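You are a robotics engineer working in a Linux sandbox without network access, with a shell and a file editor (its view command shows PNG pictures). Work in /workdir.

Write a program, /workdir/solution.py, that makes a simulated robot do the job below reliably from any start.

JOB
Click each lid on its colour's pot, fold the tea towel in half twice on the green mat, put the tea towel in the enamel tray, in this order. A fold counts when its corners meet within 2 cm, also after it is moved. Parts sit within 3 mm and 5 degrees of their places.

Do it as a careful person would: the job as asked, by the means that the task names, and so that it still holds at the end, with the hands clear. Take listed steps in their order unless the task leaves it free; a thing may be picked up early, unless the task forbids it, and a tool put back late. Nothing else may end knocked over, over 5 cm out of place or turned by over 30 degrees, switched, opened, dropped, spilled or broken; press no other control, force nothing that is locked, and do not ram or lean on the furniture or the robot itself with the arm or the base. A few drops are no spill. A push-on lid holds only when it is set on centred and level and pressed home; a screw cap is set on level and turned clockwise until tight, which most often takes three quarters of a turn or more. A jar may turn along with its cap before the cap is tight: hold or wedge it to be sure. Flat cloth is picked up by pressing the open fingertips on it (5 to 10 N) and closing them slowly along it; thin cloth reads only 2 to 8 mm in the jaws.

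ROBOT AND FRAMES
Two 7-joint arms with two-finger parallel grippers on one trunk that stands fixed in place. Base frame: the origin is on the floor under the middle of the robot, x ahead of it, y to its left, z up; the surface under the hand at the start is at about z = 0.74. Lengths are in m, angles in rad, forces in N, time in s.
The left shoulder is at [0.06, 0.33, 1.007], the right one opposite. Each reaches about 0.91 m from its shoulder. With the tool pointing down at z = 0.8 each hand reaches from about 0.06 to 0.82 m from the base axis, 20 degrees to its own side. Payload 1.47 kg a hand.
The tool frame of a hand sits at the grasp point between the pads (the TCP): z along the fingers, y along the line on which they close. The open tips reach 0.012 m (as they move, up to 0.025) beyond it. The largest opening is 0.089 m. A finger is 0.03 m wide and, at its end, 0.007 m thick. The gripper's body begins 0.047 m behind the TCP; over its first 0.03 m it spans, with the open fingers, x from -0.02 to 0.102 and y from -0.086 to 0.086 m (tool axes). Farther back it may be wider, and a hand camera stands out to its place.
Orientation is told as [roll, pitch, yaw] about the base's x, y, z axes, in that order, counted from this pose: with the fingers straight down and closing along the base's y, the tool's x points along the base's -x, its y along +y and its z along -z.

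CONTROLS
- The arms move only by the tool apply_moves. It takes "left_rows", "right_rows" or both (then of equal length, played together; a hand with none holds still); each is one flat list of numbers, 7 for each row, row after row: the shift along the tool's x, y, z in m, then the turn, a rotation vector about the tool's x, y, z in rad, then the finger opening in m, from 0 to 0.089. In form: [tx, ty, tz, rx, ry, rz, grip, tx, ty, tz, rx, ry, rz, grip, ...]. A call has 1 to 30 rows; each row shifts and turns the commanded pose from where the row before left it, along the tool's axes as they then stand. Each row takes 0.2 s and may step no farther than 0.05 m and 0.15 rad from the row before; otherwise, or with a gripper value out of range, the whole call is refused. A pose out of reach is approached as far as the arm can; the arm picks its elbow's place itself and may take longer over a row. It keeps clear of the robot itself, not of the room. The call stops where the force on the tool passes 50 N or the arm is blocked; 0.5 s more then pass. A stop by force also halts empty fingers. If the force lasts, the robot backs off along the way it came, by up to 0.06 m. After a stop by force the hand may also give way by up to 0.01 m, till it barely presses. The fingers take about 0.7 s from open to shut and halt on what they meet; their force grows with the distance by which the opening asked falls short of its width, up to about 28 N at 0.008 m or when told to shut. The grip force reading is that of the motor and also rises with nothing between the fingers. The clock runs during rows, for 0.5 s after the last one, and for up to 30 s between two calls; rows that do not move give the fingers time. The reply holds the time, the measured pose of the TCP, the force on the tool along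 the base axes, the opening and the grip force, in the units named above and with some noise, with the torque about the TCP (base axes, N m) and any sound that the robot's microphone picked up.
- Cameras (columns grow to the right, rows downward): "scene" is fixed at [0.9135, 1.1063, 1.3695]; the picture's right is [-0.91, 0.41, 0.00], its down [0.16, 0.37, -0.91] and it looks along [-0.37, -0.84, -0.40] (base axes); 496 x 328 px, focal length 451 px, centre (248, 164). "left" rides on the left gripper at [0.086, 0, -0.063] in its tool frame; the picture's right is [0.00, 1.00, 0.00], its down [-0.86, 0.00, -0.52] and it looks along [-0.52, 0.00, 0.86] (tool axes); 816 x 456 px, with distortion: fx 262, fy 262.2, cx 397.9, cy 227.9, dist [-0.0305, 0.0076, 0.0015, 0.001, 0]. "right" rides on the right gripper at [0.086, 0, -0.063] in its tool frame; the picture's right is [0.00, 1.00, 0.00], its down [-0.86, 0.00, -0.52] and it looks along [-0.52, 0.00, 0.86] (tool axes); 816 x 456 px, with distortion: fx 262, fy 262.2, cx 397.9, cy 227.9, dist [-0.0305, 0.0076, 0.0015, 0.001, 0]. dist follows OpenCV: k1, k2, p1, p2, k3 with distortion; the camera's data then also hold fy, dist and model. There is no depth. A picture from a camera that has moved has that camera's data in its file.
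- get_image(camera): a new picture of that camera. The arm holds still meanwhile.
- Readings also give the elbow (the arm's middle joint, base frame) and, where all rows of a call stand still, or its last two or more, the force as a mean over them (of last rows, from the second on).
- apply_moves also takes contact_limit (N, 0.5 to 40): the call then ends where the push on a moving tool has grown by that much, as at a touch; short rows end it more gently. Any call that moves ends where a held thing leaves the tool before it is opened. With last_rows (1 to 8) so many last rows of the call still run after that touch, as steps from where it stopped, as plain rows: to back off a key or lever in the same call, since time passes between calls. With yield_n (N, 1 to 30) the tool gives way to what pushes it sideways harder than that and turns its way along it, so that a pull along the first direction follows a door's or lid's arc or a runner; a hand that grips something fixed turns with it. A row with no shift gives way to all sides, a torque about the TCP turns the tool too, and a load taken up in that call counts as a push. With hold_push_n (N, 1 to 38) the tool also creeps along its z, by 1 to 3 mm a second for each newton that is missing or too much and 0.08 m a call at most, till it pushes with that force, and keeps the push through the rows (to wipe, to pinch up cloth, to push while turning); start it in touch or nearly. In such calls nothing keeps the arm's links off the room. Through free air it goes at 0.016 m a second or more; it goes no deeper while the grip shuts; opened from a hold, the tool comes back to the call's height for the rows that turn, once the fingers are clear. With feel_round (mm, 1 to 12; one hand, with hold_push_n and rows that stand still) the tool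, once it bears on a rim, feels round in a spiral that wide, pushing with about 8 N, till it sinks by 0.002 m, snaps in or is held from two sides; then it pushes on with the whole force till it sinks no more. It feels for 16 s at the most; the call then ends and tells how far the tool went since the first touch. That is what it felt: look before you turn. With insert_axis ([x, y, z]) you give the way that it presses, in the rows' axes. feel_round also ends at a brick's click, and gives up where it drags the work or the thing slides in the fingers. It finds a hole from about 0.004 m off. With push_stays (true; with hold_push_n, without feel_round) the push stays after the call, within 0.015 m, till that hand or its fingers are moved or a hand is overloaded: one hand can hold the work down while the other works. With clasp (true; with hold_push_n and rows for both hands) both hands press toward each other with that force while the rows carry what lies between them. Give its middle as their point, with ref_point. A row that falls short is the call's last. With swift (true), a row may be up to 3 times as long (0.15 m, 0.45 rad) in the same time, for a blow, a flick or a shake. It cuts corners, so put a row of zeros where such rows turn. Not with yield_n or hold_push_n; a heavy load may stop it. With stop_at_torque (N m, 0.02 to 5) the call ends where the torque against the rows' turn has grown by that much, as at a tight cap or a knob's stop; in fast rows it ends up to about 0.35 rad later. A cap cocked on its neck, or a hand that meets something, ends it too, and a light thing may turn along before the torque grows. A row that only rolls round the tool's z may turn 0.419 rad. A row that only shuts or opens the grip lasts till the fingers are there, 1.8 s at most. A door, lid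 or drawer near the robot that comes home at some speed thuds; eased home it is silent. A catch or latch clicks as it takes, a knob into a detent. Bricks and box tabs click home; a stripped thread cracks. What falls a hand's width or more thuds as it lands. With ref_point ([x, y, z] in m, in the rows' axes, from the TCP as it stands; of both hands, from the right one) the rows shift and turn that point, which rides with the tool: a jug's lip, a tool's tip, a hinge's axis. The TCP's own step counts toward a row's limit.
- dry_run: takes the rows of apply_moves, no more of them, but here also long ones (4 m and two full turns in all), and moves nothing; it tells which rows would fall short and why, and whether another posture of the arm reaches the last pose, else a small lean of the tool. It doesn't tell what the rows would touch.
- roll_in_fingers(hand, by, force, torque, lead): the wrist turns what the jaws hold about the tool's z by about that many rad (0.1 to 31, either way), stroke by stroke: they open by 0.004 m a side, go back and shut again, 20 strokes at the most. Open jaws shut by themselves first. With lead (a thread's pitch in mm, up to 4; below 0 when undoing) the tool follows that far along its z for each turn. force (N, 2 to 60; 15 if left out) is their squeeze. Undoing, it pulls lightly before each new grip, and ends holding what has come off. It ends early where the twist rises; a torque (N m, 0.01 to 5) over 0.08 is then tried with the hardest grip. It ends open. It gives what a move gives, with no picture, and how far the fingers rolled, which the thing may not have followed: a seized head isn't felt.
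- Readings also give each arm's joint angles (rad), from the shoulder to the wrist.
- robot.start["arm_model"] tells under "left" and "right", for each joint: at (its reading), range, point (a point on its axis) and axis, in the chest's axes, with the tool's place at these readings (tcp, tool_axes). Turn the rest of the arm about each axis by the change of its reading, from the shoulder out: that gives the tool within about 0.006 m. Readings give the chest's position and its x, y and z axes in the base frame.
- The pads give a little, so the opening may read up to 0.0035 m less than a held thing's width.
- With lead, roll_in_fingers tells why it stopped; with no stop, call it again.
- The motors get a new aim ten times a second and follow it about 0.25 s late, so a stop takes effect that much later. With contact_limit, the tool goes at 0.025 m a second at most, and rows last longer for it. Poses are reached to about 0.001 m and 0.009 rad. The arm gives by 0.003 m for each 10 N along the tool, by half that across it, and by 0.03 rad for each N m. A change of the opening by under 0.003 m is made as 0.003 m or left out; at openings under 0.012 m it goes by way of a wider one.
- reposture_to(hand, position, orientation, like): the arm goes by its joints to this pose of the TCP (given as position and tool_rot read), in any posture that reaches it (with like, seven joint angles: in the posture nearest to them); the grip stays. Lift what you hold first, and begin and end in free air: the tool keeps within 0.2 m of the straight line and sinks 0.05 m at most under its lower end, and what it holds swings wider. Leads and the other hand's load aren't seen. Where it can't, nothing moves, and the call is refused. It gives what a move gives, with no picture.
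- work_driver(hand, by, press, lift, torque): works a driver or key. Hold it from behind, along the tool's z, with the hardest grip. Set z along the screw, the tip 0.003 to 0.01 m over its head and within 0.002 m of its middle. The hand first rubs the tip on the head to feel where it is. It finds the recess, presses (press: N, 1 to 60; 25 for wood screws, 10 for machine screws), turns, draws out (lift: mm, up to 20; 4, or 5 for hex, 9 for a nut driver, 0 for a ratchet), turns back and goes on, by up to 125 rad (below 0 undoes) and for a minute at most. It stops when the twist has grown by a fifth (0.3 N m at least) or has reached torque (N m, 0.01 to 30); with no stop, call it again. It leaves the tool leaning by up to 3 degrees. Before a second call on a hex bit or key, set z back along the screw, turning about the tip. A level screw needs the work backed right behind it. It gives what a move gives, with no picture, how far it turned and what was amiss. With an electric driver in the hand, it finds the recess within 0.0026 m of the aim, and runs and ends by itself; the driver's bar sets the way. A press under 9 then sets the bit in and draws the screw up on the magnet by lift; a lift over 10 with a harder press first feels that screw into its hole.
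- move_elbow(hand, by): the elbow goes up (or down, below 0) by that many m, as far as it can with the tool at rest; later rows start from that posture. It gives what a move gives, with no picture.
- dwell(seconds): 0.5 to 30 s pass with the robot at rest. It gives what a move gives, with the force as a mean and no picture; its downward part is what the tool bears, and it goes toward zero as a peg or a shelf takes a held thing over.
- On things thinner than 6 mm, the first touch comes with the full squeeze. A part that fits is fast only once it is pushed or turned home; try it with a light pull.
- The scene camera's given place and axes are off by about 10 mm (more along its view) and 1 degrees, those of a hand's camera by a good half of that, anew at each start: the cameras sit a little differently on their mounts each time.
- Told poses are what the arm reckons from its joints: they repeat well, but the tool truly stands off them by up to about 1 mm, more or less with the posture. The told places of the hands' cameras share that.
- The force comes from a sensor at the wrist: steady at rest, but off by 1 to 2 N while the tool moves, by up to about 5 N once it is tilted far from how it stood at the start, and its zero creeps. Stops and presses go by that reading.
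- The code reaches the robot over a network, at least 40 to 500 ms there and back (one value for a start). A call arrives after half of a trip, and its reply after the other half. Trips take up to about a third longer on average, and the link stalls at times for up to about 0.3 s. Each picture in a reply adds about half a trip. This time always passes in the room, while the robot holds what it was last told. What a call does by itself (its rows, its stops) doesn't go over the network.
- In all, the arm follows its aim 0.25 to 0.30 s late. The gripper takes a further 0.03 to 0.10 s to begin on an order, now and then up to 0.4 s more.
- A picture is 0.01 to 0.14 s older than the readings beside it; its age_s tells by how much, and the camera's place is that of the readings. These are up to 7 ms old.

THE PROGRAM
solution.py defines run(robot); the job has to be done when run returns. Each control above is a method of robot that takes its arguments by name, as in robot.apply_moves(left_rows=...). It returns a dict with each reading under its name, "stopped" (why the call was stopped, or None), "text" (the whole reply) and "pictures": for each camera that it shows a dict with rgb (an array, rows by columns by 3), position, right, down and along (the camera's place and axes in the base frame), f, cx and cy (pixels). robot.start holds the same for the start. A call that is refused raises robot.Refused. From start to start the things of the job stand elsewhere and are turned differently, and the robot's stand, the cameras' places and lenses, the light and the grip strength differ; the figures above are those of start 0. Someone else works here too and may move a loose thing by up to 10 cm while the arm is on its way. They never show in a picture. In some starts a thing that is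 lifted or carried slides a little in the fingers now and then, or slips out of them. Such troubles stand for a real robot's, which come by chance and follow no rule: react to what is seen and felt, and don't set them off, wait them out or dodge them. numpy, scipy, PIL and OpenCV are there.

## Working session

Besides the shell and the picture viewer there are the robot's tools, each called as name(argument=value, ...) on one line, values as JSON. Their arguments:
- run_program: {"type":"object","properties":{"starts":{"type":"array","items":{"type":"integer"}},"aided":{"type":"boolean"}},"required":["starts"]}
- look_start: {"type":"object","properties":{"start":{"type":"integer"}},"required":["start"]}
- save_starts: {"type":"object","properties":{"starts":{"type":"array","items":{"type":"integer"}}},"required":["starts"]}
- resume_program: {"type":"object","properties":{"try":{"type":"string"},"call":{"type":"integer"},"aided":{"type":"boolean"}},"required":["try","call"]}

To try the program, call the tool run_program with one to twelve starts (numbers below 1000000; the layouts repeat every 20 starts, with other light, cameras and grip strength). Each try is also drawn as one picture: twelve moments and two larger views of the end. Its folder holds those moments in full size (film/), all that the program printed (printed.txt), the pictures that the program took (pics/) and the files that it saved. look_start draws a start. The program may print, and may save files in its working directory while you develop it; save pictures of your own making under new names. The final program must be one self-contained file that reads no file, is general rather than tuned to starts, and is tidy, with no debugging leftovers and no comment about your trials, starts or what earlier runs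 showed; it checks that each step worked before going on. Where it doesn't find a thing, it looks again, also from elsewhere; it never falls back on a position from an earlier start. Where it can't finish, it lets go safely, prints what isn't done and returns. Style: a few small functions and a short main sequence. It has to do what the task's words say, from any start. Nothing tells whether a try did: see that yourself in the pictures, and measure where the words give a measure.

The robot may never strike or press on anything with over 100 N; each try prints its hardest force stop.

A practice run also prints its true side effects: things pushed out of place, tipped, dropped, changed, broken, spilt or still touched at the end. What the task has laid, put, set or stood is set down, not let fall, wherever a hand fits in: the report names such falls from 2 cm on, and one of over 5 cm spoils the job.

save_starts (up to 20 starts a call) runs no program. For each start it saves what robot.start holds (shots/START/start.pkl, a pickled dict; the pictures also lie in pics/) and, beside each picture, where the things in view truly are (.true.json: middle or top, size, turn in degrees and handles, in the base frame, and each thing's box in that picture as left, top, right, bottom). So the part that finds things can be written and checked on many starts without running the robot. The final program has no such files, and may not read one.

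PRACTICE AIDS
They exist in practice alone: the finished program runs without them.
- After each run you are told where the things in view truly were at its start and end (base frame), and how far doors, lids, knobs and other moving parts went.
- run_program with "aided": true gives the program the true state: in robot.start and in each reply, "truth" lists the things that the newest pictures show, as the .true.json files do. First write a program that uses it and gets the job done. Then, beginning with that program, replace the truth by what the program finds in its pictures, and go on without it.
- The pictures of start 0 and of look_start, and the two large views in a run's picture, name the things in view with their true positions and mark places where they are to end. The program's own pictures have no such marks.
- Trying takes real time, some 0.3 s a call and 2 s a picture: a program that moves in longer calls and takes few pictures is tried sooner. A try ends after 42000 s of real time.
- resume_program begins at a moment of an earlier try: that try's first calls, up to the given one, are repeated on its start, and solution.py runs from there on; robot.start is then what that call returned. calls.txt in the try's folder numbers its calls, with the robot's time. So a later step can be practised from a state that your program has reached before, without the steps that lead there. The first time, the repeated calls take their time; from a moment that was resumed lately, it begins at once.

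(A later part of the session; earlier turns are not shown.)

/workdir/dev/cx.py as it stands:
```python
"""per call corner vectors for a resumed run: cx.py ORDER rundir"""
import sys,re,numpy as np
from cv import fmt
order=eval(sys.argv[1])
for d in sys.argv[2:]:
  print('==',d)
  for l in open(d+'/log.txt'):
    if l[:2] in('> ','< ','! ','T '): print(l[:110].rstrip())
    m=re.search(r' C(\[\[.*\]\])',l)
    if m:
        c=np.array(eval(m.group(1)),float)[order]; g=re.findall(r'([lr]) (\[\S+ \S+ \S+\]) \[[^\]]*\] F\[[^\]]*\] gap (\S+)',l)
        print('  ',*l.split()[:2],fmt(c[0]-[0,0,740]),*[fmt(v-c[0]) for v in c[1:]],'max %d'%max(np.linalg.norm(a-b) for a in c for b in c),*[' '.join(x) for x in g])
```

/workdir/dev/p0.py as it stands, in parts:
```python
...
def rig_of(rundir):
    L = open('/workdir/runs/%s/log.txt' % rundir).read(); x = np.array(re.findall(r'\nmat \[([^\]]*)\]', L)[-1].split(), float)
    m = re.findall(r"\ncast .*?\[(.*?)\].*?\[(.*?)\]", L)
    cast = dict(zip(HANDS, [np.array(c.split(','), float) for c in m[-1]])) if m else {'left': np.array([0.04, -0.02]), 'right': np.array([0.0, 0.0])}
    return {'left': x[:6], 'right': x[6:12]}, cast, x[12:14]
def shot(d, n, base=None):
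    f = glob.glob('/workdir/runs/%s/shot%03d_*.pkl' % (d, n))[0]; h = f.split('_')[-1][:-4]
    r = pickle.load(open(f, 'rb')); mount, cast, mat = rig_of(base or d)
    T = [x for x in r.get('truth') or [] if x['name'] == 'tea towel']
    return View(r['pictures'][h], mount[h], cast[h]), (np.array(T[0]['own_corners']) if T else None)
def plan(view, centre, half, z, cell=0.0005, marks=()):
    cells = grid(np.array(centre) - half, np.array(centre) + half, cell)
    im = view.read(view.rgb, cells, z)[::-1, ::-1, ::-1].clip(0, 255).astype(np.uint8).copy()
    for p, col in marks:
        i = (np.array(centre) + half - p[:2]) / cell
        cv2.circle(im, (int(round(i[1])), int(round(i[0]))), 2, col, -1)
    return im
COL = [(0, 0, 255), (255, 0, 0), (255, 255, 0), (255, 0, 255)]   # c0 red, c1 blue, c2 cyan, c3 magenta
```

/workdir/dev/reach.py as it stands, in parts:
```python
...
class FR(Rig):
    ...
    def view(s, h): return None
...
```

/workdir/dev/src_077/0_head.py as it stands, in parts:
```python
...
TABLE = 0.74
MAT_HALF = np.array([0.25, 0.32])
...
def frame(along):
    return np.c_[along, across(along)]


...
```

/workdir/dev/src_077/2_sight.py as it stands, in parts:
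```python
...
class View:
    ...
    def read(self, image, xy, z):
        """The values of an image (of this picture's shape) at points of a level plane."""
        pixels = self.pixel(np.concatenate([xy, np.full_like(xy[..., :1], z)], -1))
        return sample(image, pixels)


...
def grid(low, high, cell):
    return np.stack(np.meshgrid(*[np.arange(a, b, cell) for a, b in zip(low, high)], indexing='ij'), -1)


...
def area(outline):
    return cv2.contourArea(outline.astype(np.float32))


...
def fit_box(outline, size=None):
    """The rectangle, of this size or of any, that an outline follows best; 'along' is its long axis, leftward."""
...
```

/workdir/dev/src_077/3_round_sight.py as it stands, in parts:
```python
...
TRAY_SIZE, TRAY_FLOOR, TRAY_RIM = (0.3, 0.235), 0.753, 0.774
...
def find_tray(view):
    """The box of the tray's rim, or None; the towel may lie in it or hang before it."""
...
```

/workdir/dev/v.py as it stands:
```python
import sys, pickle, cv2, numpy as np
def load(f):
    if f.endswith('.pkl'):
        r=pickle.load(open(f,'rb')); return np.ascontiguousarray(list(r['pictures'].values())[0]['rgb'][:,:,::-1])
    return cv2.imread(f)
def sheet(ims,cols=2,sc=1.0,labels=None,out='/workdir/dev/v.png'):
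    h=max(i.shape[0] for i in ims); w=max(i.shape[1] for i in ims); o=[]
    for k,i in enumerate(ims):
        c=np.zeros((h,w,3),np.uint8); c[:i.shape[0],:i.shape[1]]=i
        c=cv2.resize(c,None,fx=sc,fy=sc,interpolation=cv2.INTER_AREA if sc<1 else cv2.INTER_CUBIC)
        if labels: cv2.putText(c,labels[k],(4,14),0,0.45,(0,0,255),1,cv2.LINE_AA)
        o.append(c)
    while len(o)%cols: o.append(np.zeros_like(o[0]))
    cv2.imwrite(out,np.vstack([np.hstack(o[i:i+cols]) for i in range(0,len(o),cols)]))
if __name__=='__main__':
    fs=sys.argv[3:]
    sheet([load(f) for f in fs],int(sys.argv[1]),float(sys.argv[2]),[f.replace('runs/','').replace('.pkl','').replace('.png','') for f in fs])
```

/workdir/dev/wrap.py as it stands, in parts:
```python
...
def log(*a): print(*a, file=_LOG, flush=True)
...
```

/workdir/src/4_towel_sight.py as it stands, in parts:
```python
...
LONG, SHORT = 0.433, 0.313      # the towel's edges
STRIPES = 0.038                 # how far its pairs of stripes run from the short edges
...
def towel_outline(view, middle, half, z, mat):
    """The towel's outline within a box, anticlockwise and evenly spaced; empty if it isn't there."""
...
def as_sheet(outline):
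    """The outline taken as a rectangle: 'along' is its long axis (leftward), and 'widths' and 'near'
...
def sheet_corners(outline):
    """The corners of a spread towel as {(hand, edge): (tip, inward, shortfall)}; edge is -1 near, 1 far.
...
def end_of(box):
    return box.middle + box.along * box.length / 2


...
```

resume_program(try="083_start183", call=137, aided=true)

```text
start 183: the program ran to its end; ended at 352 s after 28 calls; force stops 0; side effects: none; picture: runs/086_start183/film.png
truly, at the start (base frame, m): pot lid middle [0.357, 0.209, 0.757], turned -90.0 degrees; pot lid middle [0.337, 0.433, 0.754], turned 119.0 degrees; pot lid middle [0.324, 0.128, 0.755], turned -28.0 degrees; pot lid middle [0.357, 0.27, 0.757], turned -90.0 degrees; pot lid middle [0.357, 0.332, 0.757], turned -90.0 degrees; tea towel middle [0.414, -0.411, 0.76], its own corners [[0.416, -0.376, 0.741], [0.51, -0.512, 0.744], [0.457, -0.446, 0.791], [0.299, -0.308, 0.741]], 28% lying open; green mat top [0.55, -0.22, 0.74], turned 90.0 degrees; enamel tray top [0.6, 0.27, 0.753], turned -90.0 degrees; finger paint set middle [0.435, 0.27, 0.769], turned -90.0 degrees; finger paint board middle [0.525, 0.27, 0.744], turned -90.0 degrees; enamel tray middle [0.6, 0.27, 0.761], turned -90.0 degrees; drying rack middle [0.63, 0.615, 0.754], turned -90.0 degrees
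truly, at the end (base frame, m): pot lid middle [0.357, 0.209, 0.757], turned -90.0 degrees; pot lid middle [0.337, 0.433, 0.754], turned 119.0 degrees; pot lid middle [0.324, 0.128, 0.755], turned -28.0 degrees; pot lid middle [0.357, 0.27, 0.757], turned -90.0 degrees; pot lid middle [0.357, 0.332, 0.757], turned -90.0 degrees; tea towel middle [0.602, 0.264, 0.757], its own corners [[0.534, 0.367, 0.762], [0.521, 0.363, 0.754], [0.523, 0.366, 0.761], [0.524, 0.366, 0.762]], 26% lying open; green mat top [0.55, -0.22, 0.74], turned 90.0 degrees; enamel tray top [0.6, 0.27, 0.753], turned -90.0 degrees; finger paint set middle [0.435, 0.27, 0.769], turned -90.0 degrees; finger paint board middle [0.525, 0.27, 0.744], turned -90.0 degrees; enamel tray middle [0.6, 0.27, 0.761], turned -90.0 degrees; drying rack middle [0.63, 0.615, 0.754], turned -90.0 degrees
```

```bash
cd /workdir; python3 dev/cx.py "[0,3,2,1]" runs/086_start183 | cut -c1-130; python3 dev/v.py 3 0.65 runs/086_start183/shot*.pkl
```

```text
== runs/086_start183
> take_overhang 0.4564, -6.2832
   #1 t=299.1 (478,-586, -5) (  1, -6, -1) ( -2, -6,  2) ( -3, -3, 10) max 12 r [0.4563, -0.603, 0.8459] 0.0745
   #2 t=301.0 (478,-586, -5) (  1, -6, -1) ( -2, -6,  2) ( -3, -3, 10) max 12 r [0.4561, -0.5598, 0.7489] 0.0745
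   #3 t=302.4 (477,-584, 15) (  0, -6,  6) ( -3, -6,  9) ( -4,  1, 12) max 12 r [0.4561, -0.5582, 0.7807] 0.0745
   #4 t=305.6 (476,-584, 21) (  0, -5,  7) ( -3, -6, 10) ( -6, -7, 12) max 15 r [0.4571, -0.5875, 0.7676] 0.0044
< take_overhang None
> hand_over 0.4564, 0
   #5 t=311.9 (455,-15,292) ( -1,-10,  4) ( -2,-13,  4) ( -3,-17,  2) max 17 r [0.4534, -0.0347, 1.0219] 0.0044
   #6 t=313.6 (455,-16,292) ( -1, -9,  3) ( -2,-12,  4) ( -3,-16,  2) max 16 l [0.4503, 0.0957, 1.1077] 0.0598
   #7 t=315.4 (455,-16,292) ( -1,-10,  3) ( -2,-12,  4) ( -3,-17,  2) max 17 l [0.4496, 0.0154, 1.0136] 0.0598
   #8 t=324.6 (454,-15,292) ( -1,-10,  4) ( -2,-12,  4) ( -3,-17,  2) max 17 l [0.4518, 0.0173, 1.0174] 0.0048
   #9 t=326.6 (459,-14,291) (  0, -9,  4) ( -2,-13,  3) (-10,-21, -1) max 23 r [0.4532, -0.0339, 1.0216] 0.0204
   #10 t=328.2 (458,-14,291) (  1, -9,  4) (  0,-12,  3) ( -8,-21, -1) max 22 r [0.4492, -0.0819, 1.0708] 0.0204
   #11 t=330.1 (458,-14,291) (  2, -9,  3) (  0,-12,  3) ( -7,-21, -1) max 22 r [0.3499, -0.47, 1.0494] 0.0204
< hand_over None
> lower_into ([0.5972, 0.2711], [-0.0052, 1.0], 0.2991, 0.2327), 0
   #12 t=333.3 (535, -4,265) (-10, -1, -3) (-11, -1, -6) (-11,  3,-16) max 19 l [0.57, 0.0043, 1.012] 0.0048
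   #14 t=335.1 (536,  6,196) (-10, -1, -4) (-11,  0, -7) (-11,  3,-16) max 19 l [0.5706, 0.0149, 0.9428] 0.0048
   #16 t=337.2 (536, 98,160) (-10, -1, -2) (-12,  0, -6) (-11,  4,-14) max 18 l [0.5704, 0.107, 0.9076] 0.0048
   #18 t=339.4 (534,188,124) (-10, -1, -4) (-11,  1, -8) (-10,  6,-15) max 19 l [0.5686, 0.1968, 0.8707] 0.0048
   #20 t=341.7 (534,311, 76) (-10,  1, -4) (-11,  1, -8) ( -9,  6,-17) max 20 l [0.5689, 0.3198, 0.8227] 0.0048
   #22 t=343.3 (534,331, 56) (-10,  1, -5) (-11,  2, -8) ( -9,  6,-18) max 21 l [0.5685, 0.3402, 0.8028] 0.0048
   #24 t=345.7 (534,355, 43) (-10,  3, -5) (-10,  4, -9) ( -5,  9,-20) max 22 l [0.5688, 0.3646, 0.7904] 0.0048
   #25 t=346.9 (535,364, 35) ( -9,  1, -5) (-11,  0, -7) ( -8,  0,-19) max 20 l [0.5688, 0.3644, 0.7902] 0.0160
   #26 t=349.0 (534,367, 22) (-10, -1,  0) (-11, -1, -1) (-13, -4, -8) max 15 l [0.5679, 0.3979, 0.8351] 0.0160
< lower_into None
   #27 t=351.2 (534,367, 22) (-10, -1,  0) (-11, -1, -1) (-13, -4, -8) max 15 l [0.5004, 0.2722, 0.9864] 0.0160
> find_tray
< find_tray ([0.5973, 0.2722], [-0.0033, 1.0], 0.2991, 0.2336)
```

View /workdir/dev/v.png

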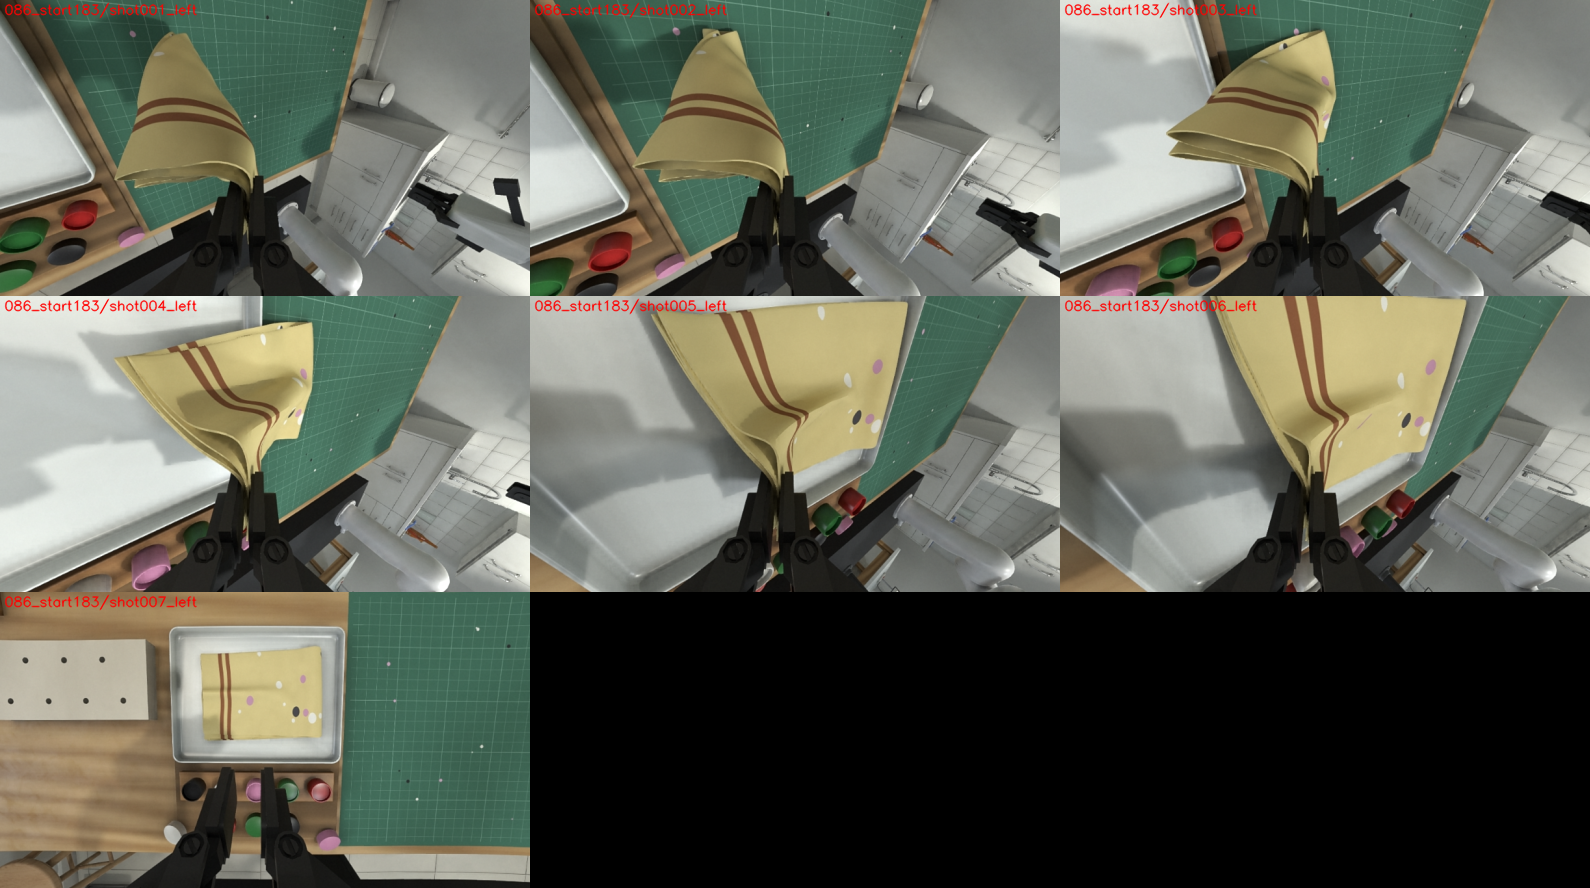

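```bash
cd /workdir; cat dev/p0.py dev/l0.py dev/flat.py dev/rounds.py dev/diag.py
```

```text
exec(open('/workdir/dev/l0.py').read())
import re
from v import sheet
def rig_of(rundir):
    L = open('/workdir/runs/%s/log.txt' % rundir).read(); x = np.array(re.findall(r'\nmat \[([^\]]*)\]', L)[-1].split(), float)
    m = re.findall(r"\ncast .*?\[(.*?)\].*?\[(.*?)\]", L)
    cast = dict(zip(HANDS, [np.array(c.split(','), float) for c in m[-1]])) if m else {'left': np.array([0.04, -0.02]), 'right': np.array([0.0, 0.0])}
    return {'left': x[:6], 'right': x[6:12]}, cast, x[12:14]
def shot(d, n, base=None):
    f = glob.glob('/workdir/runs/%s/shot%03d_*.pkl' % (d, n))[0]; h = f.split('_')[-1][:-4]
    r = pickle.load(open(f, 'rb')); mount, cast, mat = rig_of(base or d)
    T = [x for x in r.get('truth') or [] if x['name'] == 'tea towel']
    return View(r['pictures'][h], mount[h], cast[h]), (np.array(T[0]['own_corners']) if T else None)
def plan(view, centre, half, z, cell=0.0005, marks=()):
    cells = grid(np.array(centre) - half, np.array(centre) + half, cell)
    im = view.read(view.rgb, cells, z)[::-1, ::-1, ::-1].clip(0, 255).astype(np.uint8).copy()
    for p, col in marks:
        i = (np.array(centre) + half - p[:2]) / cell
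        cv2.circle(im, (int(round(i[1])), int(round(i[0]))), 2, col, -1)
    return im
COL = [(0, 0, 255), (255, 0, 0), (255, 255, 0), (255, 0, 255)]   # c0 red, c1 blue, c2 cyan, c3 magenta
import sys,glob,pickle,time,os; sys.path.insert(0,'/workdir/dev')
import numpy as np
for f in sorted(glob.glob('/workdir/src/[0-7]_*.py')): exec(compile(open(f).read(),f,'exec'))
np.set_printoptions(precision=2,suppress=True,linewidth=220,sign=' ')
class R0:
    def __init__(s,st): s.start=st
def load(d,n,ncal):
    s=int(d.split('start')[1]); st=pickle.load(open(f'/workdir/shots/{s}/start.pkl','rb'))
    rig=Rig(R0(st)); V=[(h,st['pictures'][h]) for h in HANDS]; TT=[]
    for f in sorted(glob.glob(f'/workdir/runs/{d}/shot*.pkl'))[:n]:
        r=pickle.load(open(f,'rb')); h=f.split('_')[-1][:-4]
        if h=='scene': continue
        V.append((h,r['pictures'][h])); TT+=r['truth']
    cf=f'/tmp/cal_{d}_{ncal}.pkl'
    if os.path.exists(cf): rig.mount,rig.cast,rig.mat=pickle.load(open(cf,'rb'))
    else:
        calibrate(rig,[(h,View(p,np.zeros(6),0)) for h,p in V[:ncal+2]]); pickle.dump((rig.mount,rig.cast,rig.mat),open(cf,'wb'))
    V=[(h,View(p,rig.mount[h],rig.cast[h])) for h,p in V]
    mat=np.array([t for t in TT if t['name']=='green mat'][0]['top'])
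    L={tuple(t['centre']):t['tilt'] for t in TT if t['name']=='pot lid'}
    L=dict(zip(('pink','black','green','red','white'),sorted(L.items(),key=lambda a:a[0][1])))
    P={c:mat[:2]+[-0.115,0.49+k*0.056] for c,k in zip(('pink','black','green','red','white'),(0,2,-1,-2,1))}
    return rig,V,mat,L,P
"""plan views of the flat state before fold 1, contrast enhanced"""
import sys
exec(open('/workdir/dev/p0.py').read())
ims=[];labs=[]
for d in sys.argv[3:]:
    L=open('/workdir/runs/%s/log.txt'%d).read(); i=L.rindex('> fold_first'); n=int(re.findall(r'shot(\d+)_right',L[:i])[-1])
    for k in eval(sys.argv[2]):
        v,C=shot(d,n+k); c=C.mean(0)[:2]; im=plan(v,c,np.array([0.18,0.24]),TABLE+0.003,0.00085,[(p,q) for p,q in zip(C,COL)])
        ims.append(im); labs.append('%s/%d z%s'%(d[-3:],n+k,((C[:,2]-0.74)*1e3).round().astype(int)))
sheet(ims,int(sys.argv[1]),1.0,labs)
import sys
exec(open('/workdir/dev/p0.py').read())
def rounds(d):
    L=open('/workdir/runs/%s/log.txt'%d).read().split('\n'); out=[]; on=False
    for l in L:
        if l.startswith('> spread'): on=2
        if l.startswith(('< spread','L FLAT','UNFIN','! MISHAP spread')): break
        m=re.search(r'shot(\d+)_right',l)
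        if on>1 and m: out.append([int(m.group(1)),''])
        elif on and out and l[:2] in('> ','< '):
            w=l.split()
            if w[1]=='lay_out': out[-1][1]+=('L'+w[-1]) if l[0]=='>' else ('' if w[2]=='True' else 'x')
            elif l[0]=='>' and w[1] in('drag_out','smooth'): out[-1][1]+=w[1][0].upper()
            elif l[0]=='<' and w[1]=='pinch_tips' and w[2]!='True': out[-1][1]+='m'
    return out
if __name__=='__main__':
    ims=[];labs=[]
    for d in sys.argv[3:]:
        mat=rig_of(d)[2]
        for n,act in rounds(d):
            v,C=shot(d,n); o=towel_outline(v,mat,MAT_HALF+0.1,TABLE+0.003,mat)
            c=(o.max(0)+o.min(0))/2 if len(o) else mat; half=np.array([0.22,0.29]); cell=float(sys.argv[2])
            im=plan(v,c,half,TABLE+0.003,cell,[] if C is None else [(p,k) for p,k in zip(C,COL)])
            if len(o):
                f=tips(o,v); p=best_pair(o,f)
                for t in f:
                    i=(c+half-t.place)/cell; cv2.circle(im,(int(i[1]),int(i[0])),7,(255,255,255) if p and any(t is q for q in p.values()) else (0,0,0),1)
                    if t.clean>0.3: j=i-t.long_edge*0.05/cell; cv2.line(im,(int(i[1]),int(i[0])),(int(j[1]),int(j[0])),(255,0,255),1)
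            ims.append(im); labs.append('%s/%d %s %.2f'%(d.split('start')[1],n,act,area(o)/LONG/SHORT if len(o) else 0))
    sheet(ims,int(sys.argv[1]),1.0,labs)
"""collect diagonal-folded states followed by a lay_out, with the outcome"""
import sys,glob,os
exec(open('/workdir/dev/p0.py').read())
def states(d):
    L=open('/workdir/runs/%s/log.txt'%d).read().split('\n'); out=[]; on=False; last=None
    for l in L:
        if l.startswith('> spread'): on=True
        if l.startswith(('< spread','L FLAT','UNFIN','! MISHAP spread')): on=False
        if not on: continue
        m=re.search(r'shot(\d+)_right (\[\[.*\]\]) open (\S+)',l)
        if m: out.append(dict(d=d,n=int(m.group(1)),C=np.array(eval(m.group(2))),open=float(m.group(3)),pick=None,ok=None))
        elif out and l.startswith('> pinch_tips') and 'left' in l and 'right' in l:
            p=re.findall(r'(left|right): \(\d+, (\[[^\]]*\])',l); out[-1]['pick']={h:np.array(eval(x)) for h,x in p}
        elif out and l.startswith('< lay_out'): out[-1]['ok']='True' in l
    return out
def cases():
    R=[]
    for f in sorted(glob.glob('/workdir/runs/0*/log.txt')+glob.glob('/workdir/runs/1*/log.txt')):
        S=states(f.split('/')[-2])
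        for a,b in zip(S,S[1:]):
            C=a['C']; dg=[norm(C[0]-C[2]),norm(C[1]-C[3])]
            if a['pick'] and a['ok'] and max(dg)>0.42 and min(dg)<0.3 and 0.45<a['open']<0.7:
                a['after']=b['open']; a['ids']=[int(np.argmin(norm(C[:,:2]-a['pick'][h],axis=1))) for h in HANDS]; R.append(a)
    return R
if __name__=='__main__':
    for a in cases(): print(a['d'],a['n'],a['open'],a['ids'],'->',a['after'])
```

```bash
cd /workdir; cat > dev/q1.py <<'E'
exec(open('/workdir/dev/p0.py').read())
for d in sorted(glob.glob('/workdir/runs/07[67]_*')+glob.glob('/workdir/runs/083_*')):
    d=d.split('/')[-1]; L=open('/workdir/runs/%s/log.txt'%d).read()
    if '> fold_first' not in L: continue
    i=L.rindex('> fold_first'); n=int(re.findall(r'shot(\d+)_right',L[:i])[-1]); mat=rig_of(d)[2]
    v,C=shot(d,n); o=towel_outline(v,mat,MAT_HALF+0.1,TABLE+0.003,mat); s=as_sheet(o)
    e=sorted(int(1e3*norm(C[i]-C[(i+1)%4])) for i in range(4))
    print(d,'len %.0f'%(s.length*1e3),'w',(s.widths*1e3).round().astype(int)[[0,1,2,5,10,15,18,19,20]],'min %.0f'%(s.widths.min()*1e3),'true',e,'z',((C[:,2]-0.74)*1e3).round().astype(int),'short',[int(1e3*c[2]) for c in sheet_corners(o).values()])
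E
python3 dev/q1.py; python3 dev/rounds.py 9 0.0027 083_start181 083_start182 083_start198 083_start185 083_start187 083_start189
```

```text
076_start141 len 438 w [ 316  318  318  322  319  312  312  313  314] min 310 true [308, 316, 427, 434] z [ 8  2  1  1] short [1, 4, -1, 0]
076_start142 len 435 w [ 313  313  313  317  314  322  315  313  315] min 313 true [307, 314, 427, 433] z [  1   1   3  18] short [0, 2, 2, 0]
076_start143 len 438 w [ 301  305  308  313  316  314  312  314  312] min 301 true [291, 314, 432, 434] z [ 3  1  1  1] short [0, -1, 7, 5]
076_start145 len 435 w [ 309  312  314  311  310  309  311  311  311] min 309 true [304, 310, 421, 428] z [  6  17   1   1] short [4, 4, 8, 3]
076_start147 len 438 w [ 315  316  316  314  316  314  314  316  316] min 314 true [314, 314, 429, 436] z [  1  11   1   5] short [0, 0, 1, 0]
076_start148 len 436 w [ 311  312  312  312  315  316  312  312  314] min 311 true [314, 314, 426, 437] z [ 4  6  1  1] short [2, 0, 0, 4]
076_start151 len 437 w [ 317  316  315  315  316  311  309  311  313] min 309 true [312, 312, 429, 432] z [ 1  9  1  1] short [3, 3, 1, 0]
076_start154 len 440 w [ 311  309  308  310  311  312  310  312  310] min 308 true [308, 312, 424, 432] z [  6  16   1   1] short [8, -2, 0, 5]
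076_start157 len 437 w [ 314  316  316  316  314  314  316  315  314] min 313 true [315, 316, 429, 435] z [ 5  1  1  1] short [2, -1, -1, 5]
077_start160 len 436 w [ 312  313  314  315  316  316  315  313  310] min 310 true [313, 315, 433, 437] z [ 8  1  1  2] short [1, 1, 1, 2]
077_start161 len 437 w [ 316  308  314  319  317  318  315  312  313] min 308 true [313, 314, 428, 437] z [ 2  1  1  1] short [2, 0, -3, 5]
077_start162 len 435 w [ 314  316  311  315  316  313  311  311  313] min 311 true [305, 313, 426, 434] z [  1  19   6   1] short [0, 4, 6, 0]
077_start163 len 437 w [ 318  316  316  317  318  316  313  316  312] min 312 true [311, 316, 427, 436] z [ 8  3  1  4] short [2, 1, 0, 5]
077_start165 len 435 w [ 314  314  314  318  318  312  312  312  312] min 312 true [310, 311, 431, 432] z [  1   1   1  10] short [1, 4, 0, 4]
077_start166 len 438 w [ 316  316  316  318  316  316  314  314  313] min 313 true [305, 315, 429, 434] z [  1   5   3  18] short [0, 2, 2, -1]
077_start169 len 438 w [ 316  317  316  316  314  317  316  314  316] min 310 true [308, 310, 424, 429] z [  5   8   2  18] short [2, -2, -3, 6]
077_start171 len 437 w [ 314  311  311  312  315  315  315  313  315] min 311 true [302, 313, 425, 433] z [  1  14   8   1] short [0, 3, 2, 3]
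077_start174 len 432 w [ 312  312  310  312  314  312  308  308  310] min 308 true [311, 312, 433, 435] z [ 1  1  6  1] short [3, 5, 3, 0]
077_start177 len 436 w [ 320  319  318  318  320  315  312  313  316] min 312 true [312, 314, 427, 434] z [ 1  1  1  2] short [-1, 7, 1, 0]
077_start178 len 437 w [ 314  314  316  318  316  318  316  317  316] min 314 true [310, 311, 429, 435] z [  1   4   3  14] short [0, 0, 1, 0]
083_start180 len 436 w [ 316  316  314  318  316  314  314  315  314] min 314 true [310, 310, 427, 436] z [ 9  1  1  2] short [1, 4, 0, 6]
083_start183 len 437 w [ 315  314  313  315  315  316  315  314  313] min 313 true [312, 313, 433, 434] z [ 1  6  3  9] short [0, 0, 0, 1]
083_start186 len 437 w [ 312  311  312  316  318  314  313  314  314] min 311 true [312, 314, 434, 434] z [ 6  5  1  2] short [1, 0, 0, 2]
083_start191 len 437 w [ 310  308  310  314  312  314  312  314  312] min 308 true [311, 311, 431, 433] z [  6  10   5   6] short [0, 1, 6, -1]
083_start194 len 437 w [ 311  311  310  313  311  310  309  311  312] min 309 true [311, 314, 429, 435] z [ 1  2  1  2] short [2, 4, 4, 2]
083_start197 len 435 w [ 315  316  316  316  316  314  306  302  300] min 300 true [285, 315, 428, 433] z [ 1  4  3  5] short [6, 4, 0, 1]
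```

View /workdir/dev/v.png

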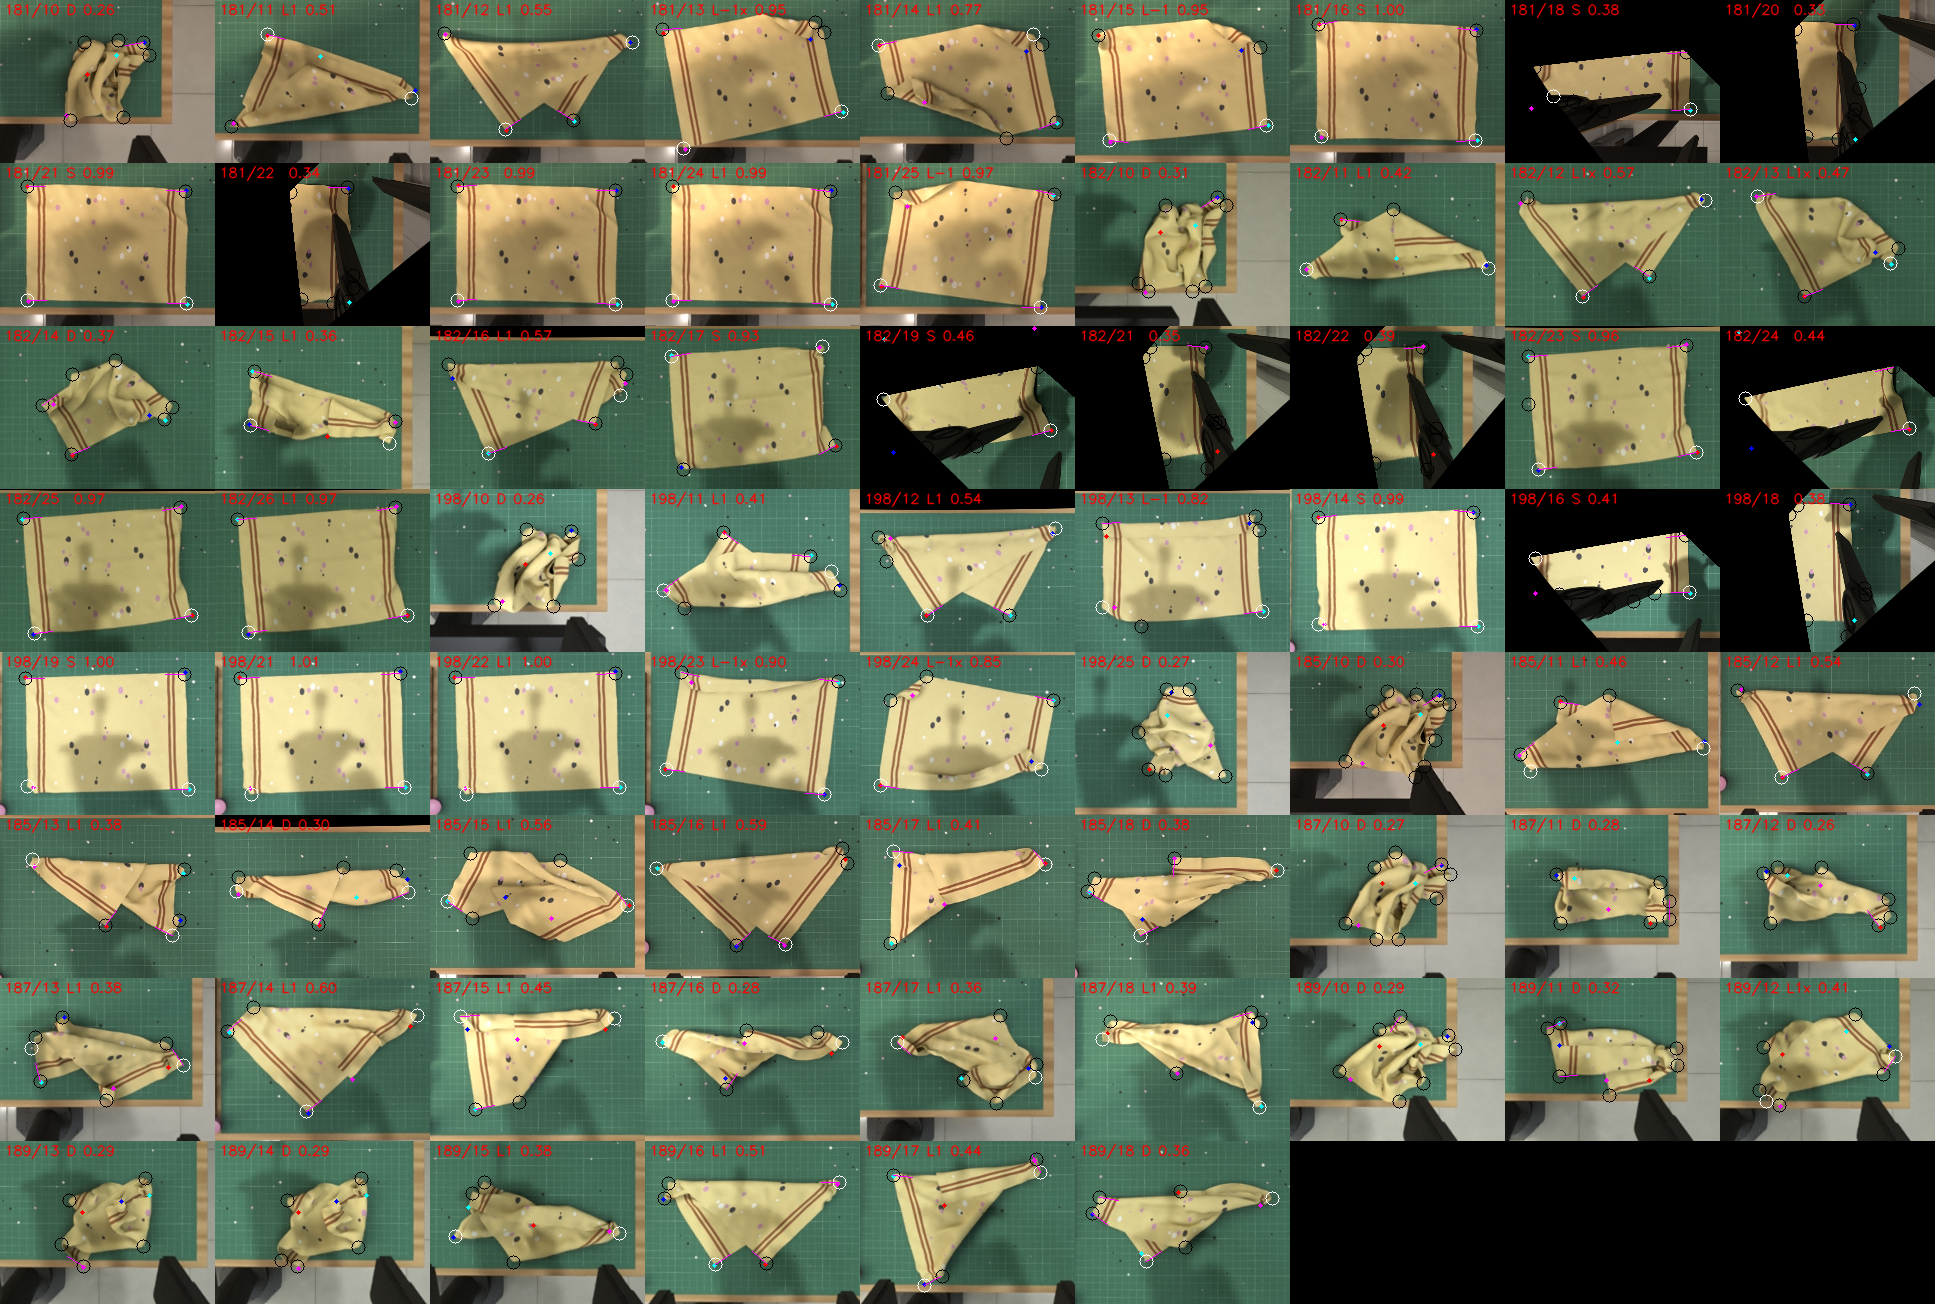

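```bash
cd /workdir; cat > dev/q2.py <<'E'
exec(open('/workdir/dev/p0.py').read())
def bands(view, box, z):
    spots = end_of(box) + grid((0, -0.07), (0.1, 0.0699), 0.001) @ frame(-box.along).T
    red = view.read(view.tint[..., 0], spots, z)
    out=[]
    for band in np.array_split(red,5,1):
        r=np.median(band,1); c=np.convolve(r-np.median(r), np.ones(19)/19,'valid')
        out.append((STRIPES-0.009-0.001*c.argmax(), c.max()))
    return np.array(out)
ims=[];labs=[]
for d in sorted(glob.glob('/workdir/runs/077_*')+glob.glob('/workdir/runs/08[3-9]_*')+glob.glob('/workdir/runs/09*')):
    d=d.split('/')[-1]; L=open('/workdir/runs/%s/log.txt'%d).read()
    if '< lower_into' not in L: continue
    base=d if '\nmat [' in L else '083_start183'
    i=L.rindex('< lower_into'); n=int(re.findall(r'shot(\d+)_left',L[i:])[0]); mat=rig_of(base)[2]
    v,C=shot(d,n,base); tray=find_tray(v)
    o=towel_outline(v, tray.middle, np.array([0.2, 0.24]), TRAY_FLOOR + 0.006, mat); b=fit_box(o); s=as_sheet(o); B=bands(v,b,TRAY_FLOOR+0.008)
    D=max(norm(p-q) for p in C for q in C); D2=max(norm((p-q)[:2]) for p in C for q in C)
    print(d,'true %2.0f %2.0f'%(D*1e3,D2*1e3),'box %.0f %.0f'%(b.length*1e3,b.width*1e3),'w %.0f..%.0f'%(s.widths.min()*1e3,s.widths.max()*1e3),'end',(B[:,0]*1e3).round().astype(int),B[:,1].round(2),'area %.2f'%(area(o)/LONG/SHORT*4))
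    ims.append(plan(v,C.mean(0)[:2],np.array([0.05,0.05]),TRAY_FLOOR+0.006,0.0004,[(p,q) for p,q in zip(C,COL)])); labs.append('%s %.0f'%(d[:3]+d[-4:],D*1e3))
sheet(ims,7,1.0,labs)
E
python3 dev/q2.py
```

```text
077_start160 true 10  6 box 214 154 w 148..159 end [-1 -3 -4 -5 -5] [ 0.29  0.24  0.25  0.23  0.2 ] area 0.97
077_start161 true 22 22 box 205 151 w 131..157 end [-4 -5 -4 -3 -2] [ 0.18  0.19  0.19  0.19  0.19] area 0.88
077_start162 true 26 26 box 209 161 w 148..163 end [  0  -2  -4  -7 -10] [ 0.2   0.2   0.19  0.2   0.2 ] area 0.97
077_start163 true 16 16 box 205 156 w 144..164 end [ -3  -4  -4  -4 -11] [ 0.21  0.17  0.2   0.22  0.22] area 0.92
077_start165 true 20 11 box 213 156 w 151..158 end [-4 -5 -7 -8 -8] [ 0.17  0.18  0.18  0.18  0.17] area 0.98
077_start166 true 12  9 box 214 129 w 116..152 end [-3 -4 -4 -4 -4] [ 0.16  0.17  0.16  0.16  0.14] area 0.82
077_start169 true 38 37 box 217 152 w 146..158 end [-15 -16 -52  -4  -1] [ 0.15  0.18  0.02  0.12  0.17] area 0.97
077_start171 true 25 24 box 211 155 w 147..156 end [ 0 -2 -4 -5 -6] [ 0.19  0.19  0.19  0.19  0.19] area 0.96
077_start174 true  7  4 box 212 147 w 114..150 end [-2 -1  0  0  0] [ 0.19  0.19  0.18  0.18  0.19] area 0.87
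077_start177 true 12  9 box 214 158 w 150..160 end [-1 -3 -5 -8 -7] [ 0.2   0.19  0.2   0.19  0.19] area 1.00
077_start178 true 11  8 box 214 154 w 150..158 end [-2 -3 -5 -7 -6] [ 0.19  0.19  0.18  0.19  0.19] area 0.97
083_start180 true 21 21 box 211 155 w 151..157 end [-7 -5 -7 -7 -6] [ 0.17  0.16  0.16  0.16  0.17] area 0.96
083_start183 true 16 14 box 209 157 w 147..161 end [  0  -2 -47 -34  -3] [ 0.18  0.18  0.06  0.09  0.18] area 0.95
083_start186 true 11  9 box 210 154 w 150..157 end [-4 -4 -5 -6 -6] [ 0.16  0.16  0.16  0.15  0.17] area 0.96
083_start194 true 16 13 box 210 155 w 146..157 end [ 0 -1 -2 -3 -3] [ 0.19  0.18  0.19  0.19  0.19] area 0.95
083_start197 true 28 28 box 203 164 w 104..171 end [-12 -14  23  28  29] [ 0.03  0.14  0.02  0.06  0.04] area 0.87
085_start183 true 33 33 box 212 159 w 152..160 end [ -7  -9 -10 -10 -12] [ 0.19  0.19  0.2   0.2   0.19] area 0.99
086_start183 true 16 14 box 214 153 w 148..158 end [-1 -3 -4 -5 -4] [ 0.18  0.19  0.19  0.19  0.19] area 0.97
```

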